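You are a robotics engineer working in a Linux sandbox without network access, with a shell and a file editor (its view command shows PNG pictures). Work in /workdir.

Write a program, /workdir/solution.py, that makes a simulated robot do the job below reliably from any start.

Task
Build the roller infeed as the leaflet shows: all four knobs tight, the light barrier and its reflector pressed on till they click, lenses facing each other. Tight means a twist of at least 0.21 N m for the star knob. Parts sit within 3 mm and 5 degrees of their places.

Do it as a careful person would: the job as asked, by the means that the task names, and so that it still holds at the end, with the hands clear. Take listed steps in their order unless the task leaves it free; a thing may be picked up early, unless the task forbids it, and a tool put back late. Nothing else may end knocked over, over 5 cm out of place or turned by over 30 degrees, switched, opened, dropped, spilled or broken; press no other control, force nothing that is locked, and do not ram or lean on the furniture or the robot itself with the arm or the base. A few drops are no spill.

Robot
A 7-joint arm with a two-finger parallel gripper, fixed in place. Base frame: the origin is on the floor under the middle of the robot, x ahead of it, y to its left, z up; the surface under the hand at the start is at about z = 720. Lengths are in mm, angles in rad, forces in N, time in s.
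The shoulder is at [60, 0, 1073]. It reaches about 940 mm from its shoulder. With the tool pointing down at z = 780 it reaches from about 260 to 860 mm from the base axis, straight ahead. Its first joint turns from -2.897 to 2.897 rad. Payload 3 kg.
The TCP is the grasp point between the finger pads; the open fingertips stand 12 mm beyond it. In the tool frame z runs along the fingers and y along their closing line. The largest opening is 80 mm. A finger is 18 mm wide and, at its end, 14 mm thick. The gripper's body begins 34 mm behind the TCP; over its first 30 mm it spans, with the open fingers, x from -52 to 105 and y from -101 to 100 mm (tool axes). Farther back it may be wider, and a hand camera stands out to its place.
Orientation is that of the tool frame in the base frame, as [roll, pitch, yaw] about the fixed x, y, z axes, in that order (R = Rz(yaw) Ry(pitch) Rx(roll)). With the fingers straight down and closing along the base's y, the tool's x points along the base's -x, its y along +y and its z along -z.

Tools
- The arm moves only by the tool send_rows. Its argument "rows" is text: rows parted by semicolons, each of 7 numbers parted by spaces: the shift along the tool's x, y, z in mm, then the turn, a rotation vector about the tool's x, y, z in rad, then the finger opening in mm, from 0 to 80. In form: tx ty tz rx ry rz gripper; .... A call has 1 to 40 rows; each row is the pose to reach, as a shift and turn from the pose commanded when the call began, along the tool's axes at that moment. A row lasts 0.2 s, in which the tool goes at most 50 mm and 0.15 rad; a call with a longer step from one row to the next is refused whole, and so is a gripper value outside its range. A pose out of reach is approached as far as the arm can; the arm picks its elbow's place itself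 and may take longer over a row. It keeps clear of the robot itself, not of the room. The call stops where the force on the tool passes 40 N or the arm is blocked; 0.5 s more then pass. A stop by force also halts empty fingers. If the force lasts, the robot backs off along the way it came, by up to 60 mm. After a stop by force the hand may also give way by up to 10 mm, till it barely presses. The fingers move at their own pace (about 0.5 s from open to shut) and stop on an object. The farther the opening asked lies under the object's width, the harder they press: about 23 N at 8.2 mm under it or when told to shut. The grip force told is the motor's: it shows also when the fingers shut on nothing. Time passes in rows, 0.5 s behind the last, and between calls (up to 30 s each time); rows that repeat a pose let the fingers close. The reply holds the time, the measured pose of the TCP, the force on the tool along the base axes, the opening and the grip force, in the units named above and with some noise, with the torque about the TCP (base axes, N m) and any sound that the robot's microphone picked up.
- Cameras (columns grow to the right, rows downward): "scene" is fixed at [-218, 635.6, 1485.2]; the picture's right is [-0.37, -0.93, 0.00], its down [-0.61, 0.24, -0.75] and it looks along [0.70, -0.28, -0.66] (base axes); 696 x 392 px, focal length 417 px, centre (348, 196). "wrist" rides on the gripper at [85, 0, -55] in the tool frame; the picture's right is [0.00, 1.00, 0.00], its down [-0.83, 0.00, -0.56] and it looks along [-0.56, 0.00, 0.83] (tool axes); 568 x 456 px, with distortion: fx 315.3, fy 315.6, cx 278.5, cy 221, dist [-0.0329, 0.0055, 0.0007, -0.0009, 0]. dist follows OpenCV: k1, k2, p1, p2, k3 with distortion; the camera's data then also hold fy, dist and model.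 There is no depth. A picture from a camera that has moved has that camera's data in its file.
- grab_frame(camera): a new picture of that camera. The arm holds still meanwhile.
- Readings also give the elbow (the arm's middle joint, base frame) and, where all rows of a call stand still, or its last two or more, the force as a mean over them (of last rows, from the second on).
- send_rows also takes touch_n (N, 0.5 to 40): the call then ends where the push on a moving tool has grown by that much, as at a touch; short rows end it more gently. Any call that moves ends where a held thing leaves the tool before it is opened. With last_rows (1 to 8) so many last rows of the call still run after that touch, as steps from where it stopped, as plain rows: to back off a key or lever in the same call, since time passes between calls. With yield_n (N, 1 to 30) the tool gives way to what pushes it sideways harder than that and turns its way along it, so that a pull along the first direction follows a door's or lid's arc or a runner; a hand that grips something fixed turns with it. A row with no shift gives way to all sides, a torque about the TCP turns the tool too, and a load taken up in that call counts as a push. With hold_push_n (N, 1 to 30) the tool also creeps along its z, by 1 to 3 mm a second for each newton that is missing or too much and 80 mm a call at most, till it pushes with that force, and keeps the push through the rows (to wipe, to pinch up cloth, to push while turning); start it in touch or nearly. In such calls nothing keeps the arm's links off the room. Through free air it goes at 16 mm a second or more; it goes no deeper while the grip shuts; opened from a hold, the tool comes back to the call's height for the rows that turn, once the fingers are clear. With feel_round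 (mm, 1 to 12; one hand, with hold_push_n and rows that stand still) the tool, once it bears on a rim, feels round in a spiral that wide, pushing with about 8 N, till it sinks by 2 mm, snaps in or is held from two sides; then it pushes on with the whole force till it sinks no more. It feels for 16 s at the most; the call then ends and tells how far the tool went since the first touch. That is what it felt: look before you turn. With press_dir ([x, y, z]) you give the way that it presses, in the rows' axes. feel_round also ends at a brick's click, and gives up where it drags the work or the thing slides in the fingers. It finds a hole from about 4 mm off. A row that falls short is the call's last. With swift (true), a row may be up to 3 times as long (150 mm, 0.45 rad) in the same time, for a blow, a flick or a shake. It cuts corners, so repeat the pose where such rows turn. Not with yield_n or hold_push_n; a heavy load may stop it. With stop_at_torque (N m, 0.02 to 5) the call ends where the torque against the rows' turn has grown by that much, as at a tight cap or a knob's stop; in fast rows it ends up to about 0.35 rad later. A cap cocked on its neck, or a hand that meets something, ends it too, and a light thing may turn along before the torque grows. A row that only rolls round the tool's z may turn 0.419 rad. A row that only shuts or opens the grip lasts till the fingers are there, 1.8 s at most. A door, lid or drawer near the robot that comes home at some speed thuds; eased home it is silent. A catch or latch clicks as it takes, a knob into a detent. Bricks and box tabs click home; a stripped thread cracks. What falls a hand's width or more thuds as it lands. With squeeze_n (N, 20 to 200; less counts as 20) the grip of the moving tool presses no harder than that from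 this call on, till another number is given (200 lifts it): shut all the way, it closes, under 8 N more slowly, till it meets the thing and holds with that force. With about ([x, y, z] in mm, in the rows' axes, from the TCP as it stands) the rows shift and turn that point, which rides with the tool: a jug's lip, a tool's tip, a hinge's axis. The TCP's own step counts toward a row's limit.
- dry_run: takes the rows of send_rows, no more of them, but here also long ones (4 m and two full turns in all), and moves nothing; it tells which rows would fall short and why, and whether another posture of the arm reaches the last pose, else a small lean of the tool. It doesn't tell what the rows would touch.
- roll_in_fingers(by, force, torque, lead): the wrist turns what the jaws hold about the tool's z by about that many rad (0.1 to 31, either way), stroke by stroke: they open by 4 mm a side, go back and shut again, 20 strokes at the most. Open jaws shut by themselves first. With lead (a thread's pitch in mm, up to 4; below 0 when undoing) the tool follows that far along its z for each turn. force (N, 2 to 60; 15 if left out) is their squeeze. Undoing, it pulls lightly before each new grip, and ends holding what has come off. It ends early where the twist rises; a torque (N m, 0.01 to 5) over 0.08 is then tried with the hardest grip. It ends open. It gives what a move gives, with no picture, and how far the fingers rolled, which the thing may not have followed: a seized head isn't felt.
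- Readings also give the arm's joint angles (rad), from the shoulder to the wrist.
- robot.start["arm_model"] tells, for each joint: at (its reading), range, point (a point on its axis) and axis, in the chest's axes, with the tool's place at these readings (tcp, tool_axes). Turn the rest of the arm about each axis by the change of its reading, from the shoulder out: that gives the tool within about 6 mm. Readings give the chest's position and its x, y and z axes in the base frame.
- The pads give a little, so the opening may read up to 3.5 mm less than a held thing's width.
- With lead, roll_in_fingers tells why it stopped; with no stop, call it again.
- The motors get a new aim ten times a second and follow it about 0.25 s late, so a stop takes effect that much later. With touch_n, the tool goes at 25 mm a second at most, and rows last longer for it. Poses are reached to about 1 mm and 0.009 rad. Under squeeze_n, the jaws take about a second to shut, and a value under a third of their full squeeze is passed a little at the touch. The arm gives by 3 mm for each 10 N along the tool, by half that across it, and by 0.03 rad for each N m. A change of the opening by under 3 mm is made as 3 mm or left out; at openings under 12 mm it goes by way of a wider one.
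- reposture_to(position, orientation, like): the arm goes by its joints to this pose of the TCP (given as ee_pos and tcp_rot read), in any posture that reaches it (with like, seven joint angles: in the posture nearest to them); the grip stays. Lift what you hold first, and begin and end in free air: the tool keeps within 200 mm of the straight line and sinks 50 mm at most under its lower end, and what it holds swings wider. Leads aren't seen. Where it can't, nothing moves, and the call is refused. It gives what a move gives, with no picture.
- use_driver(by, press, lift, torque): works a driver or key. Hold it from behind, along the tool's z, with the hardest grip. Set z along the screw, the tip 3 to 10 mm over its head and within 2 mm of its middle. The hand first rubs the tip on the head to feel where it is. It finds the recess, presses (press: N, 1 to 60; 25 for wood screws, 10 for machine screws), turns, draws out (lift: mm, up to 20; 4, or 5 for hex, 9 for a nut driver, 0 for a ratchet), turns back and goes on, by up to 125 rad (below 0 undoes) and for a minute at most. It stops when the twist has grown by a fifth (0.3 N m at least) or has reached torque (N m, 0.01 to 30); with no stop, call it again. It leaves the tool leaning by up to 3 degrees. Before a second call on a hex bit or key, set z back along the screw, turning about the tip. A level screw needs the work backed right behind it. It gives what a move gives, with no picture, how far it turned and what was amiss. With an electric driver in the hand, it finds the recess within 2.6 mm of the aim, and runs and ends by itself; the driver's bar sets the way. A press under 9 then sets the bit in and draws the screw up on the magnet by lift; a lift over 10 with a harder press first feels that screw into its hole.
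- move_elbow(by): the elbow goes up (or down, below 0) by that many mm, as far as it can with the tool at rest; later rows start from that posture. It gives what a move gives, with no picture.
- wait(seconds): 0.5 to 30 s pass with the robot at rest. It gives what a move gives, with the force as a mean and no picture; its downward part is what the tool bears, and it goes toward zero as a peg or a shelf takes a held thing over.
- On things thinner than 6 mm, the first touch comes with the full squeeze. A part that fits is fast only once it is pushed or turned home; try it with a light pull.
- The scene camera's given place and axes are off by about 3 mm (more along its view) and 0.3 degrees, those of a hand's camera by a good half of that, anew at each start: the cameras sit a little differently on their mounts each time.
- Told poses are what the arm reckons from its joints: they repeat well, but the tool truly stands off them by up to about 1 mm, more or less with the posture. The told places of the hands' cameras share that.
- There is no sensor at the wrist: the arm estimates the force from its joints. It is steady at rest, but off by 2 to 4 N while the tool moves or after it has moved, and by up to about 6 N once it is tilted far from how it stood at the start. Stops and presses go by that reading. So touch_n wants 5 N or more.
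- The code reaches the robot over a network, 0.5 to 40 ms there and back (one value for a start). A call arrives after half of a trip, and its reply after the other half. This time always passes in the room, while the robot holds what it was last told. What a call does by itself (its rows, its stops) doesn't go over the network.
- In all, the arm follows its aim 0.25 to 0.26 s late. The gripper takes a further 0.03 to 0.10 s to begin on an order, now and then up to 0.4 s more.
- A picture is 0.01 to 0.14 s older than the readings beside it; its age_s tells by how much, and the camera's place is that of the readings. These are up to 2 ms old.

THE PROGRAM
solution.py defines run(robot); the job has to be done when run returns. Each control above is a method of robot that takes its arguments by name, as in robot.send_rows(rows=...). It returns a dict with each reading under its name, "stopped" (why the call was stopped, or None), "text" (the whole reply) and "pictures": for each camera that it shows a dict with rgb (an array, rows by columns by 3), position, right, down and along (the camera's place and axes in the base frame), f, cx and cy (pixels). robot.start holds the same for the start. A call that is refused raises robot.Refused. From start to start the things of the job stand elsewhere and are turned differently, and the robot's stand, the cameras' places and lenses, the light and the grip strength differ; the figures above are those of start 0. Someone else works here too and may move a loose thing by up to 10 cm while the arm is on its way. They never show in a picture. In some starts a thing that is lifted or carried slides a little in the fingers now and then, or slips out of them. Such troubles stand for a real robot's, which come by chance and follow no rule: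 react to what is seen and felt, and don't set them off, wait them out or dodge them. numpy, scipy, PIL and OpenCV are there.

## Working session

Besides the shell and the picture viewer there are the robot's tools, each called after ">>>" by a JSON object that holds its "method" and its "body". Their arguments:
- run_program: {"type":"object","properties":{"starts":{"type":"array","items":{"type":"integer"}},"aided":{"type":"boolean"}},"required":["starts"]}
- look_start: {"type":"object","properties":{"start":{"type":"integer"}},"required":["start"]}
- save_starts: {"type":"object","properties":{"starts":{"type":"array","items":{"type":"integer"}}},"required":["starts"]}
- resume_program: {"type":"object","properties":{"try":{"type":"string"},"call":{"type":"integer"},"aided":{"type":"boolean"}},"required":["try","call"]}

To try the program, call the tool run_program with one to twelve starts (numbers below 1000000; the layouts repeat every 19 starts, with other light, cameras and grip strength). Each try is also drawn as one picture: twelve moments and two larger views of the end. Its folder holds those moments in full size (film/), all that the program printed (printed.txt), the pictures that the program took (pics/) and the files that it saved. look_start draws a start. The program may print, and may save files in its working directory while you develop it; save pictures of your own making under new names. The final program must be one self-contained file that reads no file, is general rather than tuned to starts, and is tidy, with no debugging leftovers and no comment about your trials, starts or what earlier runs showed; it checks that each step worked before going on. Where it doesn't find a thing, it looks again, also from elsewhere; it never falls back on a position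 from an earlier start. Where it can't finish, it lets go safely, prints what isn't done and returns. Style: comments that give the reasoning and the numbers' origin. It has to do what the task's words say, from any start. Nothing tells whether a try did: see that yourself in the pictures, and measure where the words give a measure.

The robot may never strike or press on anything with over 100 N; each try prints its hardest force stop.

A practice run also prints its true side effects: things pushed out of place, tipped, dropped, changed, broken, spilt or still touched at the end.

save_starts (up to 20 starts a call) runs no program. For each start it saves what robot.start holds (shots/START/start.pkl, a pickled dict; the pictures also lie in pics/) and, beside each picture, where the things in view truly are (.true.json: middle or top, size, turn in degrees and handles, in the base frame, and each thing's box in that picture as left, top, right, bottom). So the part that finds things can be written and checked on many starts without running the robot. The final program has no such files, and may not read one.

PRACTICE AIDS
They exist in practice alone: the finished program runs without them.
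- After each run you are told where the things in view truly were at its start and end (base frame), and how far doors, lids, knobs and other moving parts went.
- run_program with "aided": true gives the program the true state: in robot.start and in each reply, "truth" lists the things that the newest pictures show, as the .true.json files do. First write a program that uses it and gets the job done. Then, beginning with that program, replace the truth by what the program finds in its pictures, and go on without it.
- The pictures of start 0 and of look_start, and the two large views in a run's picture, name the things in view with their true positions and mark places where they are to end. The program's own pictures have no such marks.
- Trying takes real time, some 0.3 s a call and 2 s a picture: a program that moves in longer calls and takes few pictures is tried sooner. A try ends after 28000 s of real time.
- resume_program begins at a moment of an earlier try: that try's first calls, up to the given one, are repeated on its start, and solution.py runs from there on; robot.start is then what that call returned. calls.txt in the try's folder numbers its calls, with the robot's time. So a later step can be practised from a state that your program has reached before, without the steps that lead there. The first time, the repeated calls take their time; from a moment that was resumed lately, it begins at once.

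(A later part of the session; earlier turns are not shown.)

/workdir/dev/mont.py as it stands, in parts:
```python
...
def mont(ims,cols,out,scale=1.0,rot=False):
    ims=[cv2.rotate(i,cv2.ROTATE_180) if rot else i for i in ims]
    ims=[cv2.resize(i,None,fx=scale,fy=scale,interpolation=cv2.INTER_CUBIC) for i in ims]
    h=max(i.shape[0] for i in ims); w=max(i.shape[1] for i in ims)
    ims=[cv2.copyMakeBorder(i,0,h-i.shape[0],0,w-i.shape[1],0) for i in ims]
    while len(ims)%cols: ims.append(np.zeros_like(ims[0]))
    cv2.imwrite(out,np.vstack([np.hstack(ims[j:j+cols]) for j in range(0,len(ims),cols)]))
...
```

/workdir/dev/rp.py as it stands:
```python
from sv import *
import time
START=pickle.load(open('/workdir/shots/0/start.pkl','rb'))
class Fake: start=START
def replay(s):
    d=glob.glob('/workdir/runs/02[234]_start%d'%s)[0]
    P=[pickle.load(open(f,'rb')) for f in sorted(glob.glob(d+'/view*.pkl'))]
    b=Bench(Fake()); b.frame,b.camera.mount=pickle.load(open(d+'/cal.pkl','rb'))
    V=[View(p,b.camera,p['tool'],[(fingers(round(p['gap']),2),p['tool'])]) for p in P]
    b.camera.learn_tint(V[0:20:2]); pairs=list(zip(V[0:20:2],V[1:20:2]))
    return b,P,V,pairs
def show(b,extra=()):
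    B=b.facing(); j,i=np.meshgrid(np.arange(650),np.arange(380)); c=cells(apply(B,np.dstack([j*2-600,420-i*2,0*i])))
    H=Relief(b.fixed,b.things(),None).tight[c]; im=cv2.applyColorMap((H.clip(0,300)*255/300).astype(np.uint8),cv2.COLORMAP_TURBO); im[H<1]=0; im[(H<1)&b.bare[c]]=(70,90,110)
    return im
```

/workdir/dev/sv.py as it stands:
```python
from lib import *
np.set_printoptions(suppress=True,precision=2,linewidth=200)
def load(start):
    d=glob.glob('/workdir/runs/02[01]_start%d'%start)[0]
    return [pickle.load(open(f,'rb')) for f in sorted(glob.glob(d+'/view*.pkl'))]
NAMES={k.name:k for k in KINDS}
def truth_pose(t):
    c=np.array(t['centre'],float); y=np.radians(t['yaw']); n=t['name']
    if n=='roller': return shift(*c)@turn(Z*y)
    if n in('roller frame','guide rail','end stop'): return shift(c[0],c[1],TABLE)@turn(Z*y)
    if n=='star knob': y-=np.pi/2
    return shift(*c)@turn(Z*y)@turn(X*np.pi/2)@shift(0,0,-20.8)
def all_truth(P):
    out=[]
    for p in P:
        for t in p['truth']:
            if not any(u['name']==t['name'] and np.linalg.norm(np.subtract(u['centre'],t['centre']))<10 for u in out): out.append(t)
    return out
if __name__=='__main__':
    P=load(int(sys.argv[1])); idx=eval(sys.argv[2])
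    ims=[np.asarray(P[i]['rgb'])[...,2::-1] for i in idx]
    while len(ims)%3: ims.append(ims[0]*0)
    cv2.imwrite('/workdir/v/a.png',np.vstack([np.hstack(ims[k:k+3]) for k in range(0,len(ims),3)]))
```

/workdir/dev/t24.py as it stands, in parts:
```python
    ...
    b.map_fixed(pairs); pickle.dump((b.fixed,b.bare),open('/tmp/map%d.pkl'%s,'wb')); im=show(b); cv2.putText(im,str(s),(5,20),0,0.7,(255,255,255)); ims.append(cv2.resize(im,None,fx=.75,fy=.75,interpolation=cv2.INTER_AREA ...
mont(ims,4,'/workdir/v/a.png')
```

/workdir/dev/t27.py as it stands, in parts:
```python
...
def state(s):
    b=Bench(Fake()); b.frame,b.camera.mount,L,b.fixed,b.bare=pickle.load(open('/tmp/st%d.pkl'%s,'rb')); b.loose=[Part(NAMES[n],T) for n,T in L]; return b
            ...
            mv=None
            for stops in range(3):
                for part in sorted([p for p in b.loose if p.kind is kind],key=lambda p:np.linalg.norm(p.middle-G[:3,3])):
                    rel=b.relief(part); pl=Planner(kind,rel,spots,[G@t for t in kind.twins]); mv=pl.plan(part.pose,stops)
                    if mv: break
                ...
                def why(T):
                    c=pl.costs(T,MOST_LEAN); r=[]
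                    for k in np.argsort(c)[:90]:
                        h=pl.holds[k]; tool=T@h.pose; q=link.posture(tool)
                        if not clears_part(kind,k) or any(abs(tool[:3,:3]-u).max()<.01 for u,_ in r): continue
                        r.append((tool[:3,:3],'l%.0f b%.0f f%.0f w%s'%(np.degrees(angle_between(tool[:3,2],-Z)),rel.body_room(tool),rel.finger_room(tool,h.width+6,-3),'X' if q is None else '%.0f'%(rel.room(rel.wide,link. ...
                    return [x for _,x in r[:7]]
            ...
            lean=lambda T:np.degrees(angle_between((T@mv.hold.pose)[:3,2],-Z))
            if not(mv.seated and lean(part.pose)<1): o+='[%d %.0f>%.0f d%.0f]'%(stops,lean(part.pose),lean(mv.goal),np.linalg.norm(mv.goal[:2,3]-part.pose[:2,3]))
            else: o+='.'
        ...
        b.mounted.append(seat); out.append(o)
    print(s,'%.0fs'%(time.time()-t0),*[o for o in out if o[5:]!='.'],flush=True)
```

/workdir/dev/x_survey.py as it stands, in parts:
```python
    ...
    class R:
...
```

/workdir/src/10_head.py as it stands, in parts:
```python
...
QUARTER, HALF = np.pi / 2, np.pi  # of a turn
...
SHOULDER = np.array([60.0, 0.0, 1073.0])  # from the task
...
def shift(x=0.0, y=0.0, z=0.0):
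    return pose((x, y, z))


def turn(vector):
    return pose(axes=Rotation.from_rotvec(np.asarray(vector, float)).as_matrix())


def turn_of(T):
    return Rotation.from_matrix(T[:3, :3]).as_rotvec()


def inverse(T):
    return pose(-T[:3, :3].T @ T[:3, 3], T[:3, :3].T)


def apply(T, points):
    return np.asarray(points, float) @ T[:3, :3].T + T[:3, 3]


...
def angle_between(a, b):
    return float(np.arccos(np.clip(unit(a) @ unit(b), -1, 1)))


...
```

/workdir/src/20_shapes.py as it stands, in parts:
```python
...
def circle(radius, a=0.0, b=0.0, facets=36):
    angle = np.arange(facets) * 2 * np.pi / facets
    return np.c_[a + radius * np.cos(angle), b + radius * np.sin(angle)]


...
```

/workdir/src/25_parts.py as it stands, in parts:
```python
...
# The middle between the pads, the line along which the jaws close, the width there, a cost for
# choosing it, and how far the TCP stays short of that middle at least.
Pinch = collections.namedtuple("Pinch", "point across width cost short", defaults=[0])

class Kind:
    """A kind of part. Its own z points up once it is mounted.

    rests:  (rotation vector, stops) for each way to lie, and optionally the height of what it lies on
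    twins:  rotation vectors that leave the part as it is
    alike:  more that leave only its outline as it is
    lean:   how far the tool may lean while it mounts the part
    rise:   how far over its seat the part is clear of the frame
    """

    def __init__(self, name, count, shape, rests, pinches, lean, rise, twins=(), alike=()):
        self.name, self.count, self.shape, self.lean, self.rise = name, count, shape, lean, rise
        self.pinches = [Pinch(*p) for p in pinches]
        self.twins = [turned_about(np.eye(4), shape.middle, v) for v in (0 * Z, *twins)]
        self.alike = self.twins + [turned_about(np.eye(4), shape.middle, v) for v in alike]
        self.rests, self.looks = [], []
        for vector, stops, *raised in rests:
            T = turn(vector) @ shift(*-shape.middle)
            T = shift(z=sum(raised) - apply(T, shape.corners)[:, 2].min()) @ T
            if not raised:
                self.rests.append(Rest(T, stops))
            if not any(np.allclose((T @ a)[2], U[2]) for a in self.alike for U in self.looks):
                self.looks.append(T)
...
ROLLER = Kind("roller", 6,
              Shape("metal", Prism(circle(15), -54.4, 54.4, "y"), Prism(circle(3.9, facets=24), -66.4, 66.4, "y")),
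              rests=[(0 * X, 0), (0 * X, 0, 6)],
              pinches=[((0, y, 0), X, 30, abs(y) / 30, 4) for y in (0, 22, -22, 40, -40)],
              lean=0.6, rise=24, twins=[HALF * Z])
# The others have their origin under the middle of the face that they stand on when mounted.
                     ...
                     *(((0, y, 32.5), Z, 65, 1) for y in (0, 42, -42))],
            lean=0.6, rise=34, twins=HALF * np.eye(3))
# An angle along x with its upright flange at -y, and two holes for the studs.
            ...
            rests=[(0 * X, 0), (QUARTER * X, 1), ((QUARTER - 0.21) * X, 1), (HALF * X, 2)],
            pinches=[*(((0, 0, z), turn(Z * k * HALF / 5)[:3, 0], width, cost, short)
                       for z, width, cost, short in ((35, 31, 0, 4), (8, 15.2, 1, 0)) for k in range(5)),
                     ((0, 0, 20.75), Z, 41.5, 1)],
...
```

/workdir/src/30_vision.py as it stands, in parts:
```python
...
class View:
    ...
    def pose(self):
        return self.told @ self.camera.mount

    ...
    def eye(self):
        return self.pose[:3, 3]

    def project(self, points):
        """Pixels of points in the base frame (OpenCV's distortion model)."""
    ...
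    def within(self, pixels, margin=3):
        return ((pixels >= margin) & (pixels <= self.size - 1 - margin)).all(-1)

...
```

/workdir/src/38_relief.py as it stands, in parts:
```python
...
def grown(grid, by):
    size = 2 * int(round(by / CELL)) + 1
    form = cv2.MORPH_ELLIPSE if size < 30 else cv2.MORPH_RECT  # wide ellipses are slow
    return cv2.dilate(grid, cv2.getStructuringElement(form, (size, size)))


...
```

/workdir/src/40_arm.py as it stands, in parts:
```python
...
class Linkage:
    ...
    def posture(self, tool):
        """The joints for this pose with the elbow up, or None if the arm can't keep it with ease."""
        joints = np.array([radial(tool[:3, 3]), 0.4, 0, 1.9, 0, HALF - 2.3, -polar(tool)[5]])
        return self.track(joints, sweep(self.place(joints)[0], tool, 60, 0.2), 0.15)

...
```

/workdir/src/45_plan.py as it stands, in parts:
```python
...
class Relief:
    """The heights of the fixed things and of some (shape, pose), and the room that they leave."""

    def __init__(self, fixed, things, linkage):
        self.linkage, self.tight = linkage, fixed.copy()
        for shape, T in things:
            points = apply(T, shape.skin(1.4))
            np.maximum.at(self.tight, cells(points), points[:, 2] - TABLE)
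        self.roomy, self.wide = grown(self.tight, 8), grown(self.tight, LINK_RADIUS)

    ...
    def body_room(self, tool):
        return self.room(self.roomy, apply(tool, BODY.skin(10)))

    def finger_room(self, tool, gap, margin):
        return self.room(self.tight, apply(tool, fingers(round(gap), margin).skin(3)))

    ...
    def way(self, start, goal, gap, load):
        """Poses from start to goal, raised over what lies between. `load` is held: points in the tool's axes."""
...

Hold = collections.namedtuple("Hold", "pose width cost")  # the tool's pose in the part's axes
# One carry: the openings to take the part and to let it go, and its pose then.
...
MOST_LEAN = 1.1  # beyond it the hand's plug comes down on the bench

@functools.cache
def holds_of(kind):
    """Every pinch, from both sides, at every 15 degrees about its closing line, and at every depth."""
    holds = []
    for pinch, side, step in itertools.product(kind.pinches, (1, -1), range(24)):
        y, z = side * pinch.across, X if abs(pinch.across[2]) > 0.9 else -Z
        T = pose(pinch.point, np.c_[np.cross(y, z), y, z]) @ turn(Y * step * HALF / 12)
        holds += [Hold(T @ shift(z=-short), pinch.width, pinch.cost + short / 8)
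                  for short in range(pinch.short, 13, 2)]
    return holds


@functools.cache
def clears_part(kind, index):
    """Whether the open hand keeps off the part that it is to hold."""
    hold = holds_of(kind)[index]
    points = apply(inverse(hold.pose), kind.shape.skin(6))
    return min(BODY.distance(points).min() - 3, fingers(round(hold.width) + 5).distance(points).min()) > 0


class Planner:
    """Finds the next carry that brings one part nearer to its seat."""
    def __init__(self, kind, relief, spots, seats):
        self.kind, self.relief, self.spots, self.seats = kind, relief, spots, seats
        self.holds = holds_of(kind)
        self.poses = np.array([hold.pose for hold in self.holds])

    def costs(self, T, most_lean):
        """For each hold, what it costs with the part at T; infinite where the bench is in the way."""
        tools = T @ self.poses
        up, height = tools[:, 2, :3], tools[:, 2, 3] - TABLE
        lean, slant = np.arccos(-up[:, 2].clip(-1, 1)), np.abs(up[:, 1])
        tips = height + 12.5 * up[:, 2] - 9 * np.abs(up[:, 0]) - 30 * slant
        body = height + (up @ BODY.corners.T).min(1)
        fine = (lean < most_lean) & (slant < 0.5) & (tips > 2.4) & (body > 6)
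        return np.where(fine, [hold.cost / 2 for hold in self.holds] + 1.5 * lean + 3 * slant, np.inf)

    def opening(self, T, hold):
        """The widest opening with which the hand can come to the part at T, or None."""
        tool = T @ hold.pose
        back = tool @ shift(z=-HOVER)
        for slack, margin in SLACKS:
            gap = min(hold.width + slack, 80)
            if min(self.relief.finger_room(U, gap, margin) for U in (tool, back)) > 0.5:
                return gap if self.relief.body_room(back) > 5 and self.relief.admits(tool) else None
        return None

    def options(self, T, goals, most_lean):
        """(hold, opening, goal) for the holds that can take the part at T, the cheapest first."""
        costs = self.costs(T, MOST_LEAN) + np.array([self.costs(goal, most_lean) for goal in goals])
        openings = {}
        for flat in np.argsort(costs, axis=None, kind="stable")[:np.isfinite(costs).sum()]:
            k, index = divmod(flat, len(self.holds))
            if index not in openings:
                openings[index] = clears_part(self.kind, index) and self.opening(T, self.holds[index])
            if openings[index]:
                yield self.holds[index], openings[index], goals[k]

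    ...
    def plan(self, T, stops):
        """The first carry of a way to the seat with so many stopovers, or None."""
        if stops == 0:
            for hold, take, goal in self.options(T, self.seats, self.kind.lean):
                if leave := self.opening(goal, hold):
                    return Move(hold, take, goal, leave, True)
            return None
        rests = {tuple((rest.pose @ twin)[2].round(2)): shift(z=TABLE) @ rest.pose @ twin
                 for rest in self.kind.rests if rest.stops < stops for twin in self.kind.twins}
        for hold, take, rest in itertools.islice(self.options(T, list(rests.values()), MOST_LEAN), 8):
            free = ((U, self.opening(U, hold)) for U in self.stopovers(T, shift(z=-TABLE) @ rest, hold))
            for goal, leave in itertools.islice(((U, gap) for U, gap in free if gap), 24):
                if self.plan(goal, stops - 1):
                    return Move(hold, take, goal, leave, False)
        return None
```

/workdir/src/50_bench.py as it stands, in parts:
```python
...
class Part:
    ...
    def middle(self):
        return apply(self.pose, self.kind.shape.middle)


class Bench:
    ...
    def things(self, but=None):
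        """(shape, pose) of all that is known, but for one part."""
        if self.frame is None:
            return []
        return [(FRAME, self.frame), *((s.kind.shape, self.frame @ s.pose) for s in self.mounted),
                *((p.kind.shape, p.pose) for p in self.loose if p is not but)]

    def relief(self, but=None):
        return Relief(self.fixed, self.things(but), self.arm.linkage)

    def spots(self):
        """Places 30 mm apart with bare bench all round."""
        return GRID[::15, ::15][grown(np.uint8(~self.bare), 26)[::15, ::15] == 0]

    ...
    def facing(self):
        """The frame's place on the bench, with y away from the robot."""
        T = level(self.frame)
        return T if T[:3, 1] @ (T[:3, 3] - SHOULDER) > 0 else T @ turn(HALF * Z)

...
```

```bash
cd /workdir/dev; (python t27.py "range(39,48)" > /tmp/a.txt 2>&1 &  python t27.py "range(48,58)" > /tmp/b.txt 2>&1; wait; cat /tmp/a.txt /tmp/b.txt)
```

```text
39 6s rail:[0 15>15 d207] knob:[1 45>45 d7]. knob:[1 45>45 d11]. knob:[2 0>0 d10][1 45>45 d20]. knob:[2 0>0 d56][1 30>60 d14]. ctor:[2 0>0 d57][1 30>60 d21]. rier:[2 0>0 d46][1 30>60 d17].
    40 roller 1 at [-263.34  180.14   15.  ] r 836 ['l0 b17 f6 wX', 'l0 b31 f6 wX', 'l15 b-119 f5 wX', 'l15 b-119 f5 wX', 'l15 b35 f5 wX', 'l15 b11 f5 wX', 'l30 b-142 f4 wX'] seat ['l0 b23 f9 w131', 'l0 b23 f9 w131']
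    40 light barrier 1 at [185.94 110.36   9.9 ] r 724 ['l0 b-79 f3 w71', 'l0 b-79 f3 w71', 'l0 b-48 f3 wX', 'l0 b-42 f3 w71', 'l15 b-92 f4 w94', 'l15 b-92 f4 w94', 'l15 b-62 f4 w41'] seat ['l0 b22 f21 w139', 'l0 b22 f21 w139']
40 7s ller:FAIL rail:[0 7>0 d68] knob:[1 30>60 d14]. knob:[1 30>60 d13]. knob:[1 30>60 d36]. knob:[2 0>0 d27][1 45>45 d17]. ctor:[1 30>60 d38]. rier:FAIL
41 3s rail:[0 15>15 d185] knob:[1 30>60 d5]. knob:[1 45>45 d12]. knob:[1 45>45 d17]. knob:[1 30>60 d7]. ctor:[2 0>0 d66][1 30>60 d11]. rier:[2 0>0 d39][1 30>60 d21].
42 6s ller:[0 15>15 d243] knob:[1 45>45 d20]. knob:[2 0>0 d54][1 30>60 d10]. knob:[2 0>0 d19][1 45>45 d11]. knob:[2 0>0 d14][1 45>45 d19]. ctor:[2 0>0 d63][1 30>60 d21]. rier:[2 0>0 d57][1 30>60 d9].
43 6s knob:[2 0>0 d39][1 30>60 d21]. knob:[2 0>0 d19][1 45>45 d21]. knob:[2 0>0 d39][1 30>60 d12]. knob:[1 30>60 d15]. ctor:[2 0>0 d60][1 30>60 d20]. rier:[2 0>0 d66][1 30>60 d12].
    44 end stop 1 at [286.51 224.67   0.  ] r 853 ['l0 b87 f40 wX', 'l0 b87 f40 wX', 'l15 b80 f39 wX', 'l15 b80 f39 wX', 'l15 b78 f39 wX', 'l15 b78 f39 wX'] seat ['l0 b47 f14 w155', 'l0 b47 f14 w155']
44 11s stop:FAIL knob:[1 45>45 d142]. knob:[1 45>45 d24]. knob:[1 45>45 d14]. knob:[1 45>45 d39]. ctor:[2 0>0 d61][1 30>60 d15]. rier:[2 0>0 d53][1 30>60 d16].
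45 9s ller:[0 15>15 d324] knob:[1 45>45 d17]. knob:[2 0>0 d12][1 45>45 d16]. knob:[2 15>3 d29][1 33>45 d50]. knob:[2 0>0 d25][1 30>60 d18]. ctor:[2 0>0 d56][1 30>60 d21]. rier:[2 0>0 d21][1 30>60 d21].
46 6s ller:[0 30>30 d386] rail:[0 15>15 d165] knob:[1 30>60 d23]. knob:[2 0>0 d30][1 45>45 d40]. knob:[2 0>0 d22][1 30>60 d12]. knob:[2 0>0 d10][1 30>60 d11]. ctor:[2 0>0 d43][1 30>60 d21]. rier:[2 0>0 d66][1 30>60 d13].
47 5s ller:[0 15>15 d438] stop:[0 15>15 d189] knob:[1 30>60 d7]. knob:[2 0>0 d30][1 30>60 d30]. knob:[2 0>0 d23][1 45>45 d21]. knob:[2 0>0 d47][1 30>60 d9]. ctor:[1 30>60 d43]. rier:[2 0>0 d62][1 30>60 d10].
48 6s knob:[1 45>45 d17]. knob:[1 45>45 d10]. knob:[2 0>0 d12][1 30>60 d11]. knob:[2 0>0 d37][1 30>60 d9]. ctor:[2 0>0 d39][1 30>60 d21]. rier:[2 0>0 d48][1 30>60 d21].
    49 roller 1 at [-266.13  128.77   15.  ] r 817 ['l0 b53 f6 wX', 'l0 b-15 f6 wX', 'l15 b46 f5 wX', 'l15 b46 f5 wX', 'l15 b44 f5 wX', 'l15 b-73 f5 wX', 'l30 b-7 f4 wX'] seat ['l0 b23 f9 w131', 'l0 b23 f9 w131']
    49 light barrier 1 at [222.81  59.21   9.9 ] r 743 ['l0 b-27 f3 w76', 'l0 b-27 f3 wX', 'l0 b-9 f3 w76', 'l0 b-13 f3 w76', 'l15 b-32 f4 wX', 'l15 b-34 f4 wX', 'l15 b-32 f4 w74'] seat ['l0 b22 f21 w135', 'l0 b22 f21 w135']
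49 9s ller:FAIL knob:[1 30>60 d19]. knob:[1 30>60 d14]. knob:[1 30>60 d33]. knob:[2 0>0 d6][1 30>60 d13]. ctor:[1 30>60 d44]. rier:FAIL
50 6s knob:[1 45>45 d31]. knob:[2 15>15 d90][1 30>60 d21]. knob:[2 0>0 d26][1 30>60 d17]. knob:[2 0>0 d28][1 30>60 d10]. ctor:[2 0>0 d26][1 30>60 d21]. rier:[1 30>60 d46].
    51 roller 1 at [-258.1   169.71   15.  ] r 708 ['l0 b-106 f-19 wX', 'l0 b-106 f-19 w120', 'l15 b-94 f-19 wX', 'l15 b-94 f-19 w98', 'l15 b-121 f-20 w123', 'l15 b-121 f-20 wX', 'l30 b-86 f-19 wX'] seat ['l0 b23 f9 wX', 'l0 b23 f9 w131']
51 9s ller:[0 15>15 d386] ller:FAIL knob:[1 30>60 d14]. knob:[2 0>0 d29][1 30>60 d52]. knob:[2 0>0 d34][1 45>45 d20]. knob:[2 0>0 d27][1 45>45 d9]. ctor:[2 0>0 d46][1 30>60 d12]. rier:[1 30>60 d35].
52 4s knob:[1 45>45 d6]. knob:[1 45>45 d17]. knob:[2 0>0 d33][1 30>60 d12]. knob:[2 0>0 d29][1 30>60 d13]. ctor:[2 0>0 d23][1 30>60 d21]. rier:[2 0>0 d56][1 30>60 d9].
53 5s knob:[1 30>60 d7]. knob:[1 30>60 d8]. knob:[2 0>0 d24][1 45>45 d21]. knob:[2 0>0 d11][1 30>60 d19]. ctor:[1 30>60 d44]. rier:[2 0>0 d56][1 30>60 d26].
    54 roller 1 at [-264.72   91.77   15.  ] r 776 ['l0 b-60 f6 w146', 'l0 b-60 f6 wX', 'l15 b-51 f5 wX', 'l15 b-51 f5 w101', 'l15 b-64 f5 wX', 'l15 b-64 f5 wX', 'l30 b-53 f4 wX'] seat ['l0 b9 f9 w131', 'l0 b9 f9 w131']
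54 6s ller:FAIL knob:[1 45>45 d9]. knob:[1 30>60 d18]. knob:[2 0>0 d24][1 30>60 d19]. knob:[2 0>0 d11][1 30>60 d14]. ctor:[1 30>60 d12]. rier:[2 0>0 d34][1 30>60 d21].
    55 roller 1 at [-300.87  136.59   15.  ] r 777 ['l0 b-107 f6 w128', 'l0 b-107 f6 w128', 'l15 b-112 f5 wX', 'l15 b-112 f5 w95', 'l15 b-85 f5 wX', 'l15 b-85 f5 wX', 'l30 b-115 f4 wX'] seat ['l0 b9 f10 w131', 'l0 b9 f10 w131']
55 6s ller:FAIL knob:[1 45>45 d23]. knob:[1 45>45 d24]. knob:[2 0>0 d22][1 45>45 d21]. knob:[2 0>0 d30][1 45>45 d9]. ctor:[2 0>0 d45][1 30>60 d21]. rier:[2 0>0 d58][1 30>60 d13].
    56 roller 1 at [-354.48  118.82   15.  ] r 826 ['l0 b5 f6 wX', 'l0 b5 f6 wX', 'l15 b-0 f4 wX', 'l15 b9 f5 wX', 'l15 b-0 f5 wX', 'l15 b9 f5 wX', 'l30 b-5 f-11 wX'] seat ['l0 b23 f9 w131', 'l0 b23 f9 w131']
    56 end stop 1 at [299.88 140.73   0.  ] r 866 ['l0 b65 f40 wX', 'l0 b65 f40 wX', 'l15 b75 f39 wX', 'l15 b58 f39 wX', 'l15 b75 f39 wX', 'l15 b21 f39 wX'] seat ['l0 b47 f31 w155', 'l0 b47 f31 w155']
56 12s ller:FAIL stop:FAIL knob:[1 30>60 d25]. knob:[1 45>45 d19]. knob:[2 0>0 d6][1 30>60 d12]. knob:[2 0>0 d29][1 30>60 d75]. ctor:[2 0>0 d36][1 30>60 d13]. rier:[1 30>60 d25].
    57 roller 1 at [-311.14  161.62   15.  ] r 833 ['l0 b-132 f6 wX', 'l0 b-132 f6 wX', 'l15 b-148 f5 wX', 'l15 b-148 f5 wX', 'l15 b-113 f5 wX', 'l15 b-113 f5 w112', 'l30 b-153 f4 wX'] seat ['l0 b23 f9 w131', 'l0 b23 f9 w131']
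57 3s ller:FAIL knob:[1 30>60 d29]. knob:[1 45>45 d11]. knob:[2 0>0 d24][1 45>45 d17]. knob:[2 0>0 d16][1 30>60 d9]. ctor:[1 30>60 d47]. rier:[2 0>0 d62][1 30>60 d14].
```

```bash
cd /workdir/dev; cat > t28.py <<'E'
from t27 import *
ims=[]
for s in eval(sys.argv[1]):
    b=state(s); im=show(b); B=inverse(b.facing())
    def px(p): q=apply(B,p); return (int((q[0]+600)/2),int((420-q[1])/2))
    for r in (796,840): cv2.circle(im,px(SHOULDER),r//2,(255,255,255),1)
    im=im[20:230,50:330]; im=cv2.resize(im,None,fx=1.7,fy=1.7); cv2.putText(im,str(s),(5,20),0,0.7,(255,255,255))
    _,P,V,pairs=replay(s); tgt=apply(b.facing(),[-280,150,60])
    v=min(V[0:10],key=lambda v:np.linalg.norm(v.project(tgt)-v.centre))
    ims+= [im,cv2.resize(v.rgb[...,::-1].astype(np.uint8),im.shape[1::-1])]
mont(ims,4,'/workdir/v/a.png')
E
python t28.py "[40,49,51,54,55,56,57,44]"
```

```text
(no output)
```

View /workdir/v/a.png

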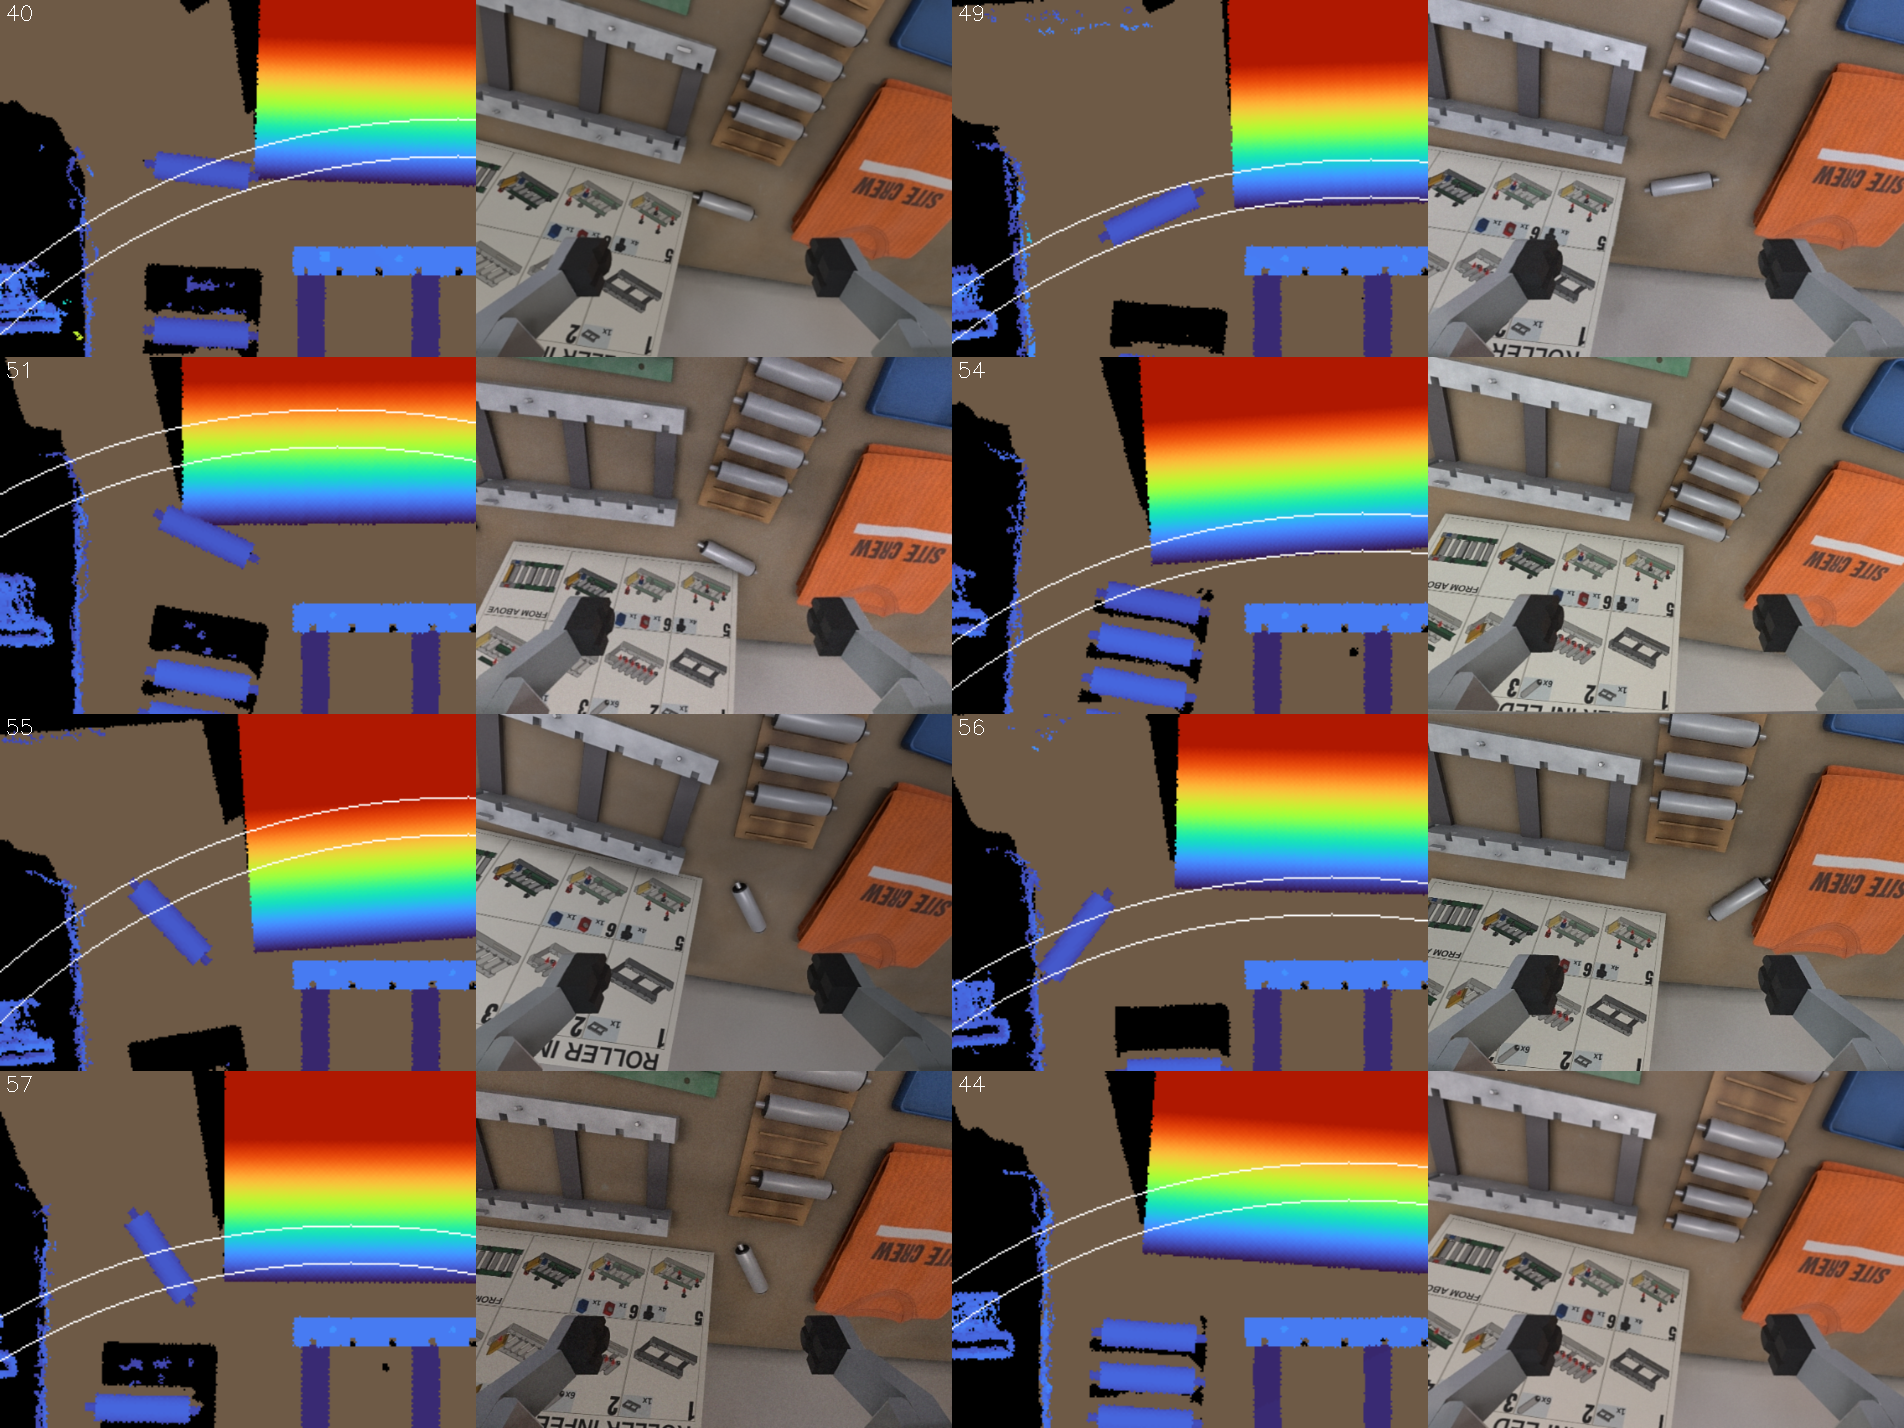

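```bash
cd /workdir/dev; python - <<'E'
from rp import *
b,P,V,pairs=replay(51); tr=all_truth(P)
print(sorted(set(t['name'] for t in tr)))
print([t for t in tr if t['name']=='roller'][:6])
tgt=apply(b.facing(),[-258,170,15]); ims=[]
for v in V:
    u=v.project(tgt)
    if v.within(u,40):
        x,y=u.astype(int); ims.append(cv2.resize(cv2.getRectSubPix(v.rgb[...,::-1].astype(np.uint8),(130,110),(float(x),float(y))),None,fx=3.5,fy=3.5,interpolation=cv2.INTER_CUBIC))
mont(ims[::2][:8],4,'/workdir/v/a.png')
E
```

```text
['end stop', 'guide rail', 'light barrier', 'reflector', 'roller', 'roller frame', 'star knob']
[{'name': 'roller', 'centre': [152.0, 279.0, 735.0], 'size': [30.0, 133.0, 30.0], 'yaw': 63.0, 'tilt': 0, 'foot_top_z': [720.0, 750.0]}, {'name': 'roller', 'centre': [188.0, 397.0, 741.0], 'size': [30.0, 133.0, 30.0], 'yaw': 36.0, 'tilt': 0, 'foot_top_z': [726.0, 756.0]}, {'name': 'roller', 'centre': [228.0, 426.0, 741.0], 'size': [30.0, 133.0, 30.0], 'yaw': 36.0, 'tilt': 0, 'foot_top_z': [726.0, 756.0]}, {'name': 'roller', 'centre': [269.0, 455.0, 741.0], 'size': [30.0, 133.0, 30.0], 'yaw': 36.0, 'tilt': 0, 'foot_top_z': [726.0, 756.0]}, {'name': 'roller', 'centre': [310.0, 485.0, 741.0], 'size': [30.0, 133.0, 30.0], 'yaw': 36.0, 'tilt': 0, 'foot_top_z': [726.0, 756.0]}, {'name': 'roller', 'centre': [431.0, 600.0, 735.0], 'size': [30.0, 133.0, 30.0], 'yaw': -159.0, 'tilt': 72, 'foot_top_z': [716.0, 753.0]}]
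```

View /workdir/v/a.png

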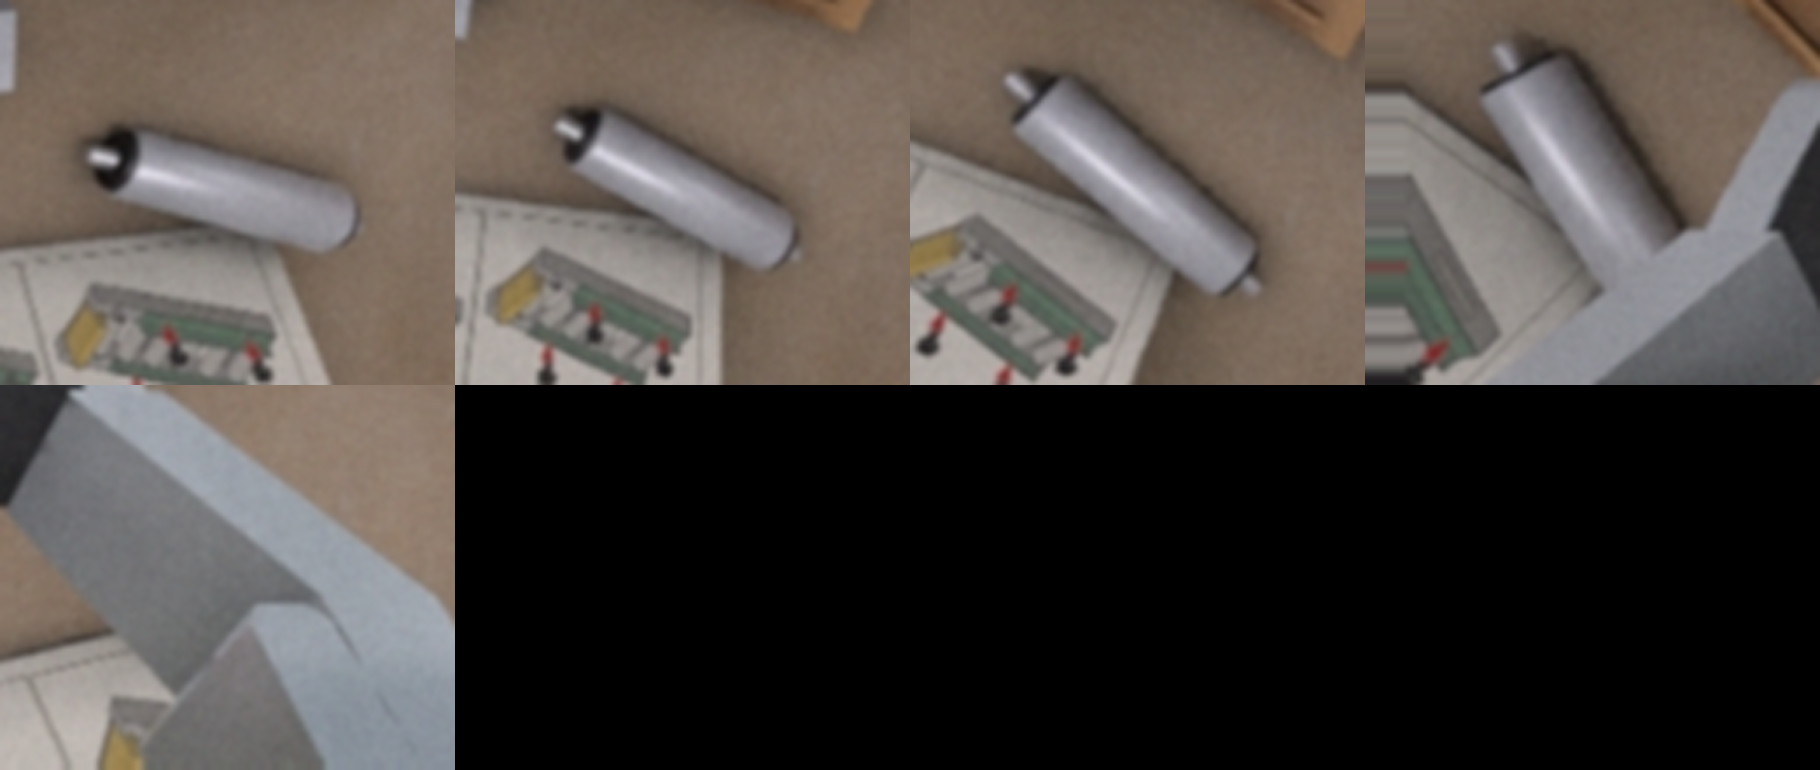

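```bash
cd /workdir; python - <<'E'
p='src/25_parts.py'; s=open(p).read()
s=s.replace('''    rise:   how far over its seat the part is clear of the frame
    """

    def __init__(self, name, count, shape, rests, pinches, lean, rise, twins=(), alike=()):
        self.name, self.count, self.shape, self.lean, self.rise = name, count, shape, lean, rise
''','''    rise:   how far over its seat the part is clear of the frame
    slants: angles by which the jaws may come askew, to reach farther; the part tips to meet the pads
    """

    def __init__(self, name, count, shape, rests, pinches, lean, rise, twins=(), alike=(), slants=()):
        self.name, self.count, self.shape, self.lean, self.rise = name, count, shape, lean, rise
        self.slants = [0, *slants, *(-angle for angle in slants)]
''')
s=s.replace("lean=0.6, rise=24, twins=[HALF * Z])","lean=0.6, rise=24, twins=[HALF * Z], slants=(0.15, 0.25, 0.33))")
s=s.replace("lean=0.6, rise=34, twins=HALF * np.eye(3))","lean=0.6, rise=34, twins=HALF * np.eye(3), slants=(0.22, 0.44))")
open(p,'w').write(s)
p='src/45_plan.py'; s=open(p).read()
s=s.replace('''    def __init__(self, fixed, things, linkage):''','''    def __init__(self, fixed, things, linkage, margin):''')
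s=s.replace("grown(self.tight, 8), grown","grown(self.tight, margin), grown")
s=s.replace('''Hold = collections.namedtuple("Hold", "pose width cost")  # the tool's pose in the part's axes''','''# The tool's pose in the part's axes: as it comes to take the part, and once the jaws are shut.
Hold = collections.namedtuple("Hold", "coming pose width cost")''')
a=s.index("    holds = []\n"); b=s.index("@functools.cache\ndef clears_part")
s=s[:a]+'''    holds = []
    for pinch, side, step, slant in itertools.product(kind.pinches, (1, -1), range(24), kind.slants):
        y, z = side * pinch.across, X if abs(pinch.across[2]) > 0.9 else -Z
        T, leaned = pose(pinch.point, np.c_[np.cross(y, z), y, z]), turn(Y * step * HALF / 12)
        holds += [Hold(*(U @ leaned @ shift(z=-short) for U in (T @ turn(X * slant), T)),
                       pinch.width, pinch.cost + short / 8) for short in range(pinch.short, 13, 2)]
    return holds


'''+s[b:]
a=s.index("        self.poses = np.array([hold.pose"); b=s.index("        up, height = tools")
s=s[:a]+'''        self.comings, self.poses, _, self.own_costs = map(np.array, zip(*self.holds))

    def costs(self, tools, most_lean):
        """For each hold, what it costs with the tool at this pose; infinite where the bench is in the way."""
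'''+s[b:]
s=s.replace("[hold.cost / 2 for hold in self.holds] +","self.own_costs / 2 +")
s=s.replace('''    def opening(self, T, hold):
        """The widest opening with which the hand can come to the part at T, or None."""
        tool = T @ hold.pose
''','''    def opening(self, tool, width):
        """The widest opening with which the hand can come to this pose round a part, or None."""
''').replace("min(hold.width + slack, 80)","min(width + slack, 80)")
s=s.replace("costs = self.costs(T, MOST_LEAN) + np.array([self.costs(goal, most_lean) for goal in goals])",
"costs = self.costs(T @ self.comings, MOST_LEAN) + [self.costs(goal @ self.poses, most_lean) for goal in goals]")
s=s.replace('''            if index not in openings:
                openings[index] = clears_part(self.kind, index) and self.opening(T, self.holds[index])
            if openings[index]:
                yield self.holds[index], openings[index], goals[k]''','''            hold = self.holds[index]
            if index not in openings:
                openings[index] = self.opening(T @ hold.coming, hold.width)
            if openings[index] and clears_part(self.kind, index):
                yield hold, openings[index], goals[k]''')
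s=s.replace("self.opening(goal, hold):","self.opening(goal @ hold.pose, hold.width):").replace("self.opening(U, hold))","self.opening(U @ hold.pose, hold.width))")
open(p,'w').write(s)
p='src/50_bench.py'; s=open(p).read()
s=s.replace('''    def relief(self, but=None):
        return Relief(self.fixed, self.things(but), self.arm.linkage)''','''    def relief(self, but=None, margin=8):
        return Relief(self.fixed, self.things(but), self.arm.linkage, margin)''')
open(p,'w').write(s)
p='dev/rp.py'; s=open(p).read(); s=s.replace("b.things(),None)","b.things(),None,8)"); open(p,'w').write(s)
p='dev/t27.py'; s=open(p).read()
s=s.replace("for stops in range(3):","for margin,stops in itertools.product((8,2),range(3)):").replace("b.relief(part)","b.relief(part,margin)").replace("pl.costs(T,MOST_LEAN)","pl.costs(T@pl.comings,MOST_LEAN)").replace("tool=T@h.pose","tool=T@h.coming")
s=s.replace("o+='[%d %.0f>%.0f d%.0f]'%(stops,lean(part.pose),lean(mv.goal),np.linalg.norm(mv.goal[:2,3]-part.pose[:2,3]))","o+='[%s%d %.0f>%.0f%s]'%('M' if margin<8 else '',stops,lean(part.pose),lean(mv.goal),' s%.2f y%.0f z%.0f'%(np.linalg.norm(turn_of(inverse(mv.hold.coming)@mv.hold.pose)),*mv.hold.pose[1:3,3]) if kind.slants[1:] else '')")
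s=s.replace("if not(mv.seated and lean(part.pose)<1)","if not(mv.seated and lean(part.pose)<1 and margin==8 and np.allclose(mv.hold.coming,mv.hold.pose))")
s=s.replace("*[o for o in out if o[5:]!='.']","*[o for o in out if o[5:]!='.' and (o[:4] in 'ller stop rail' or 'M' in o or 'FAIL' in o)]")
open(p,'w').write(s)
E
cd dev; (python t27.py "range(39,48)" > /tmp/a.txt 2>&1 &  python t27.py "range(48,58)" > /tmp/b.txt 2>&1; wait; cat /tmp/a.txt /tmp/b.txt)
```

```text
39 10s rail:[0 15>15]
    40 light barrier 1 at [185.94 110.36   9.9 ] r 724 ['l0 b-67 f3 w71', 'l0 b-67 f3 w71', 'l0 b-42 f3 wX', 'l0 b-42 f3 w71', 'l15 b-81 f4 w94', 'l15 b-81 f4 w94', 'l15 b-50 f4 w41'] seat ['l0 b22 f21 w139', 'l0 b22 f21 w139']
40 6s ller:[0 0>0 s0.33 y0 z10] rail:[0 7>0] rier:FAIL
41 4s rail:[0 15>15]
42 6s ller:[0 0>0 s0.15 y40 z4]
43 7s
44 6s stop:[0 0>0 s0.22 y-44 z53]
45 14s ller:[0 15>15 s0.15 y-3 z10]
46 8s ller:[0 15>15 s0.15 y2 z8] rail:[0 15>15]
47 6s ller:[0 15>15 s0.00 y-1 z4] stop:[0 15>15 s0.00 y22 z53]
48 10s
49 5s ller:[0 0>0 s0.15 y0 z6] rier:[M2 0>0][1 30>60].
50 7s
    51 roller 1 at [-258.1   169.71   15.  ] r 708 ['l0 b-94 f-19 wX', 'l0 b-94 f-19 w120', 'l15 b-83 f-19 wX', 'l15 b-83 f-19 w98', 'l15 b-109 f-20 w123', 'l15 b-109 f-20 wX', 'l30 b-74 f-19 wX'] seat ['l0 b23 f9 w131', 'l0 b23 f9 wX']
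51 13s ller:[0 15>15 s0.00 y1 z4] ller:FAIL
52 8s
53 7s ller:[0 0>0 s0.15 y0 z6]
54 5s ller:[0 0>0 s0.33 y0 z10]
55 7s ller:[0 0>0 s0.25 y0 z8]
56 7s ller:[0 0>0 s0.25 y0 z8] stop:[0 0>0 s0.44 y0 z55]
57 3s ller:[M0 15>15 s0.25 y-43 z12]
```

```bash
cd /workdir; python - <<'E'
p='src/25_parts.py'; s=open(p).read()
s=s.replace('''# choosing it, and how far the TCP stays short of that middle at least.
Pinch = collections.namedtuple("Pinch", "point across width cost short", defaults=[0])''','''# choosing it, and by how much the TCP may stay short of that middle. The fingertips must get
# well past the middle of what is round.
Pinch = collections.namedtuple("Pinch", "point across width cost shorts", defaults=[range(0, 13, 2)])''')
s=s.replace("X, 30, abs(y) / 30, 4) for","X, 30, abs(y) / 30, (4, 6, 8)) for")
s=s.replace('''width, cost, short)
                       for z, width, cost, short in ((35, 31, 0, 4), (8, 15.2, 1, 0)) for k in range(5)),''','''width, cost, range(least, 9, 2))
                       for z, width, cost, least in ((35, 31, 0, 4), (8, 15.2, 1, 0)) for k in range(5)),''')
open(p,'w').write(s)
p='src/45_plan.py'; s=open(p).read()
s=s.replace("for short in range(pinch.short, 13, 2)]","for short in pinch.shorts]")
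s=s.replace("(tips > 2.4) & (body > 6)","(tips > 2.4 - 8 * slant) & (body > 6)")
open(p,'w').write(s)
E
cd dev; cat > t29.py <<'E'
from t27 import *
for s in eval(sys.argv[1]):
    b=state(s); B=inverse(b.facing()); link=b.arm.linkage
    part=max([p for p in b.loose if p.kind is ROLLER],key=lambda p:apply(B,p.middle)[1]); b.loose=[p for p in b.loose if p.kind is not ROLLER or p is part]
    rel=b.relief(part,2); pl=Planner(ROLLER,rel,b.spots(),[]); c=pl.costs(part.pose@pl.comings,MOST_LEAN); R=[]
    for k in np.flatnonzero(np.isfinite(c)):
        h=pl.holds[k]; tool=part.pose@h.coming
        if not clears_part(ROLLER,k): continue
        bb,f=rel.body_room(tool),rel.finger_room(tool,36,-3)
        if bb>-30:
            q=link.posture(tool); R.append((q is not None,round(min(bb-5,f),1),round(bb),round(f,1),round(np.degrees(angle_between(tool[:3,2],-Z))),h.pose[:3,3].round(),turn_of(inverse(h.coming)@h.pose).round(2),round(c[k],1)))
    print(s)
    for r in sorted(R,key=lambda r:r[:2])[::-1][:5]: print('  ',*r)
E
python t29.py "[51,57,40,54]"
```

```text
51
   True -8.0 -3 1.3 19 [  0. -40.   8.] [-0.33  0.    0.  ] 2.6
   True -10.4 -5 2.0 21 [  0. -42.   8.] [-0.24 -0.    0.06] 2.4
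   True -22.2 -17 2.0 21 [  0. -24.   8.] [-0.24 -0.    0.06] 2.1
   True -22.3 -17 1.3 19 [  0. -22.   8.] [-0.33  0.    0.  ] 2.3
   True -23.8 -19 3.5 14 [  0. -40.   8.] [-0.25  0.    0.  ] 2.3
57
   True -4.4 1 3.6 31 [  0. -44.   7.] [-0.13  0.    0.08] 2.4
   True -8.2 -3 2.0 21 [  0. -42.   8.] [-0.24 -0.    0.06] 2.4
   True -8.2 -3 2.0 21 [  0. -42.   8.] [0.24 0.   0.06] 2.4
   True -17.4 -12 1.3 19 [  0. -40.   8.] [-0.33  0.    0.  ] 2.6
   True -17.4 -12 1.3 19 [  0. -40.   8.] [0.33 0.   0.  ] 2.6
40
   True 2.0 23 2.0 21 [  0. -20.   8.] [-0.24 -0.    0.06] 2.1
   True 1.3 22 1.3 19 [0. 0. 8.] [-0.33  0.    0.  ] 2.0
   True -28.2 -23 2.0 21 [0. 2. 8.] [-0.24 -0.    0.06] 1.8
   False 10.5 37 10.5 0 [  0. -40.   8.] [0. 0. 0.] 1.2
   False 10.5 31 10.5 0 [  0. -40.   8.] [0. 0. 0.] 1.2
54
   True 3.5 19 3.5 14 [ 0. 40.  8.] [-0.25  0.    0.  ] 2.3
   True 3.5 10 3.5 14 [ 0. 22.  8.] [-0.25  0.    0.  ] 2.0
   True 2.0 24 2.0 21 [  0. -42.   8.] [-0.24  0.   -0.06] 2.4
   True 1.5 15 1.5 14 [ 0. 40.  6.] [-0.25  0.    0.  ] 2.2
   True 1.5 8 1.5 14 [ 0. 22.  6.] [-0.25  0.    0.  ] 1.9
```

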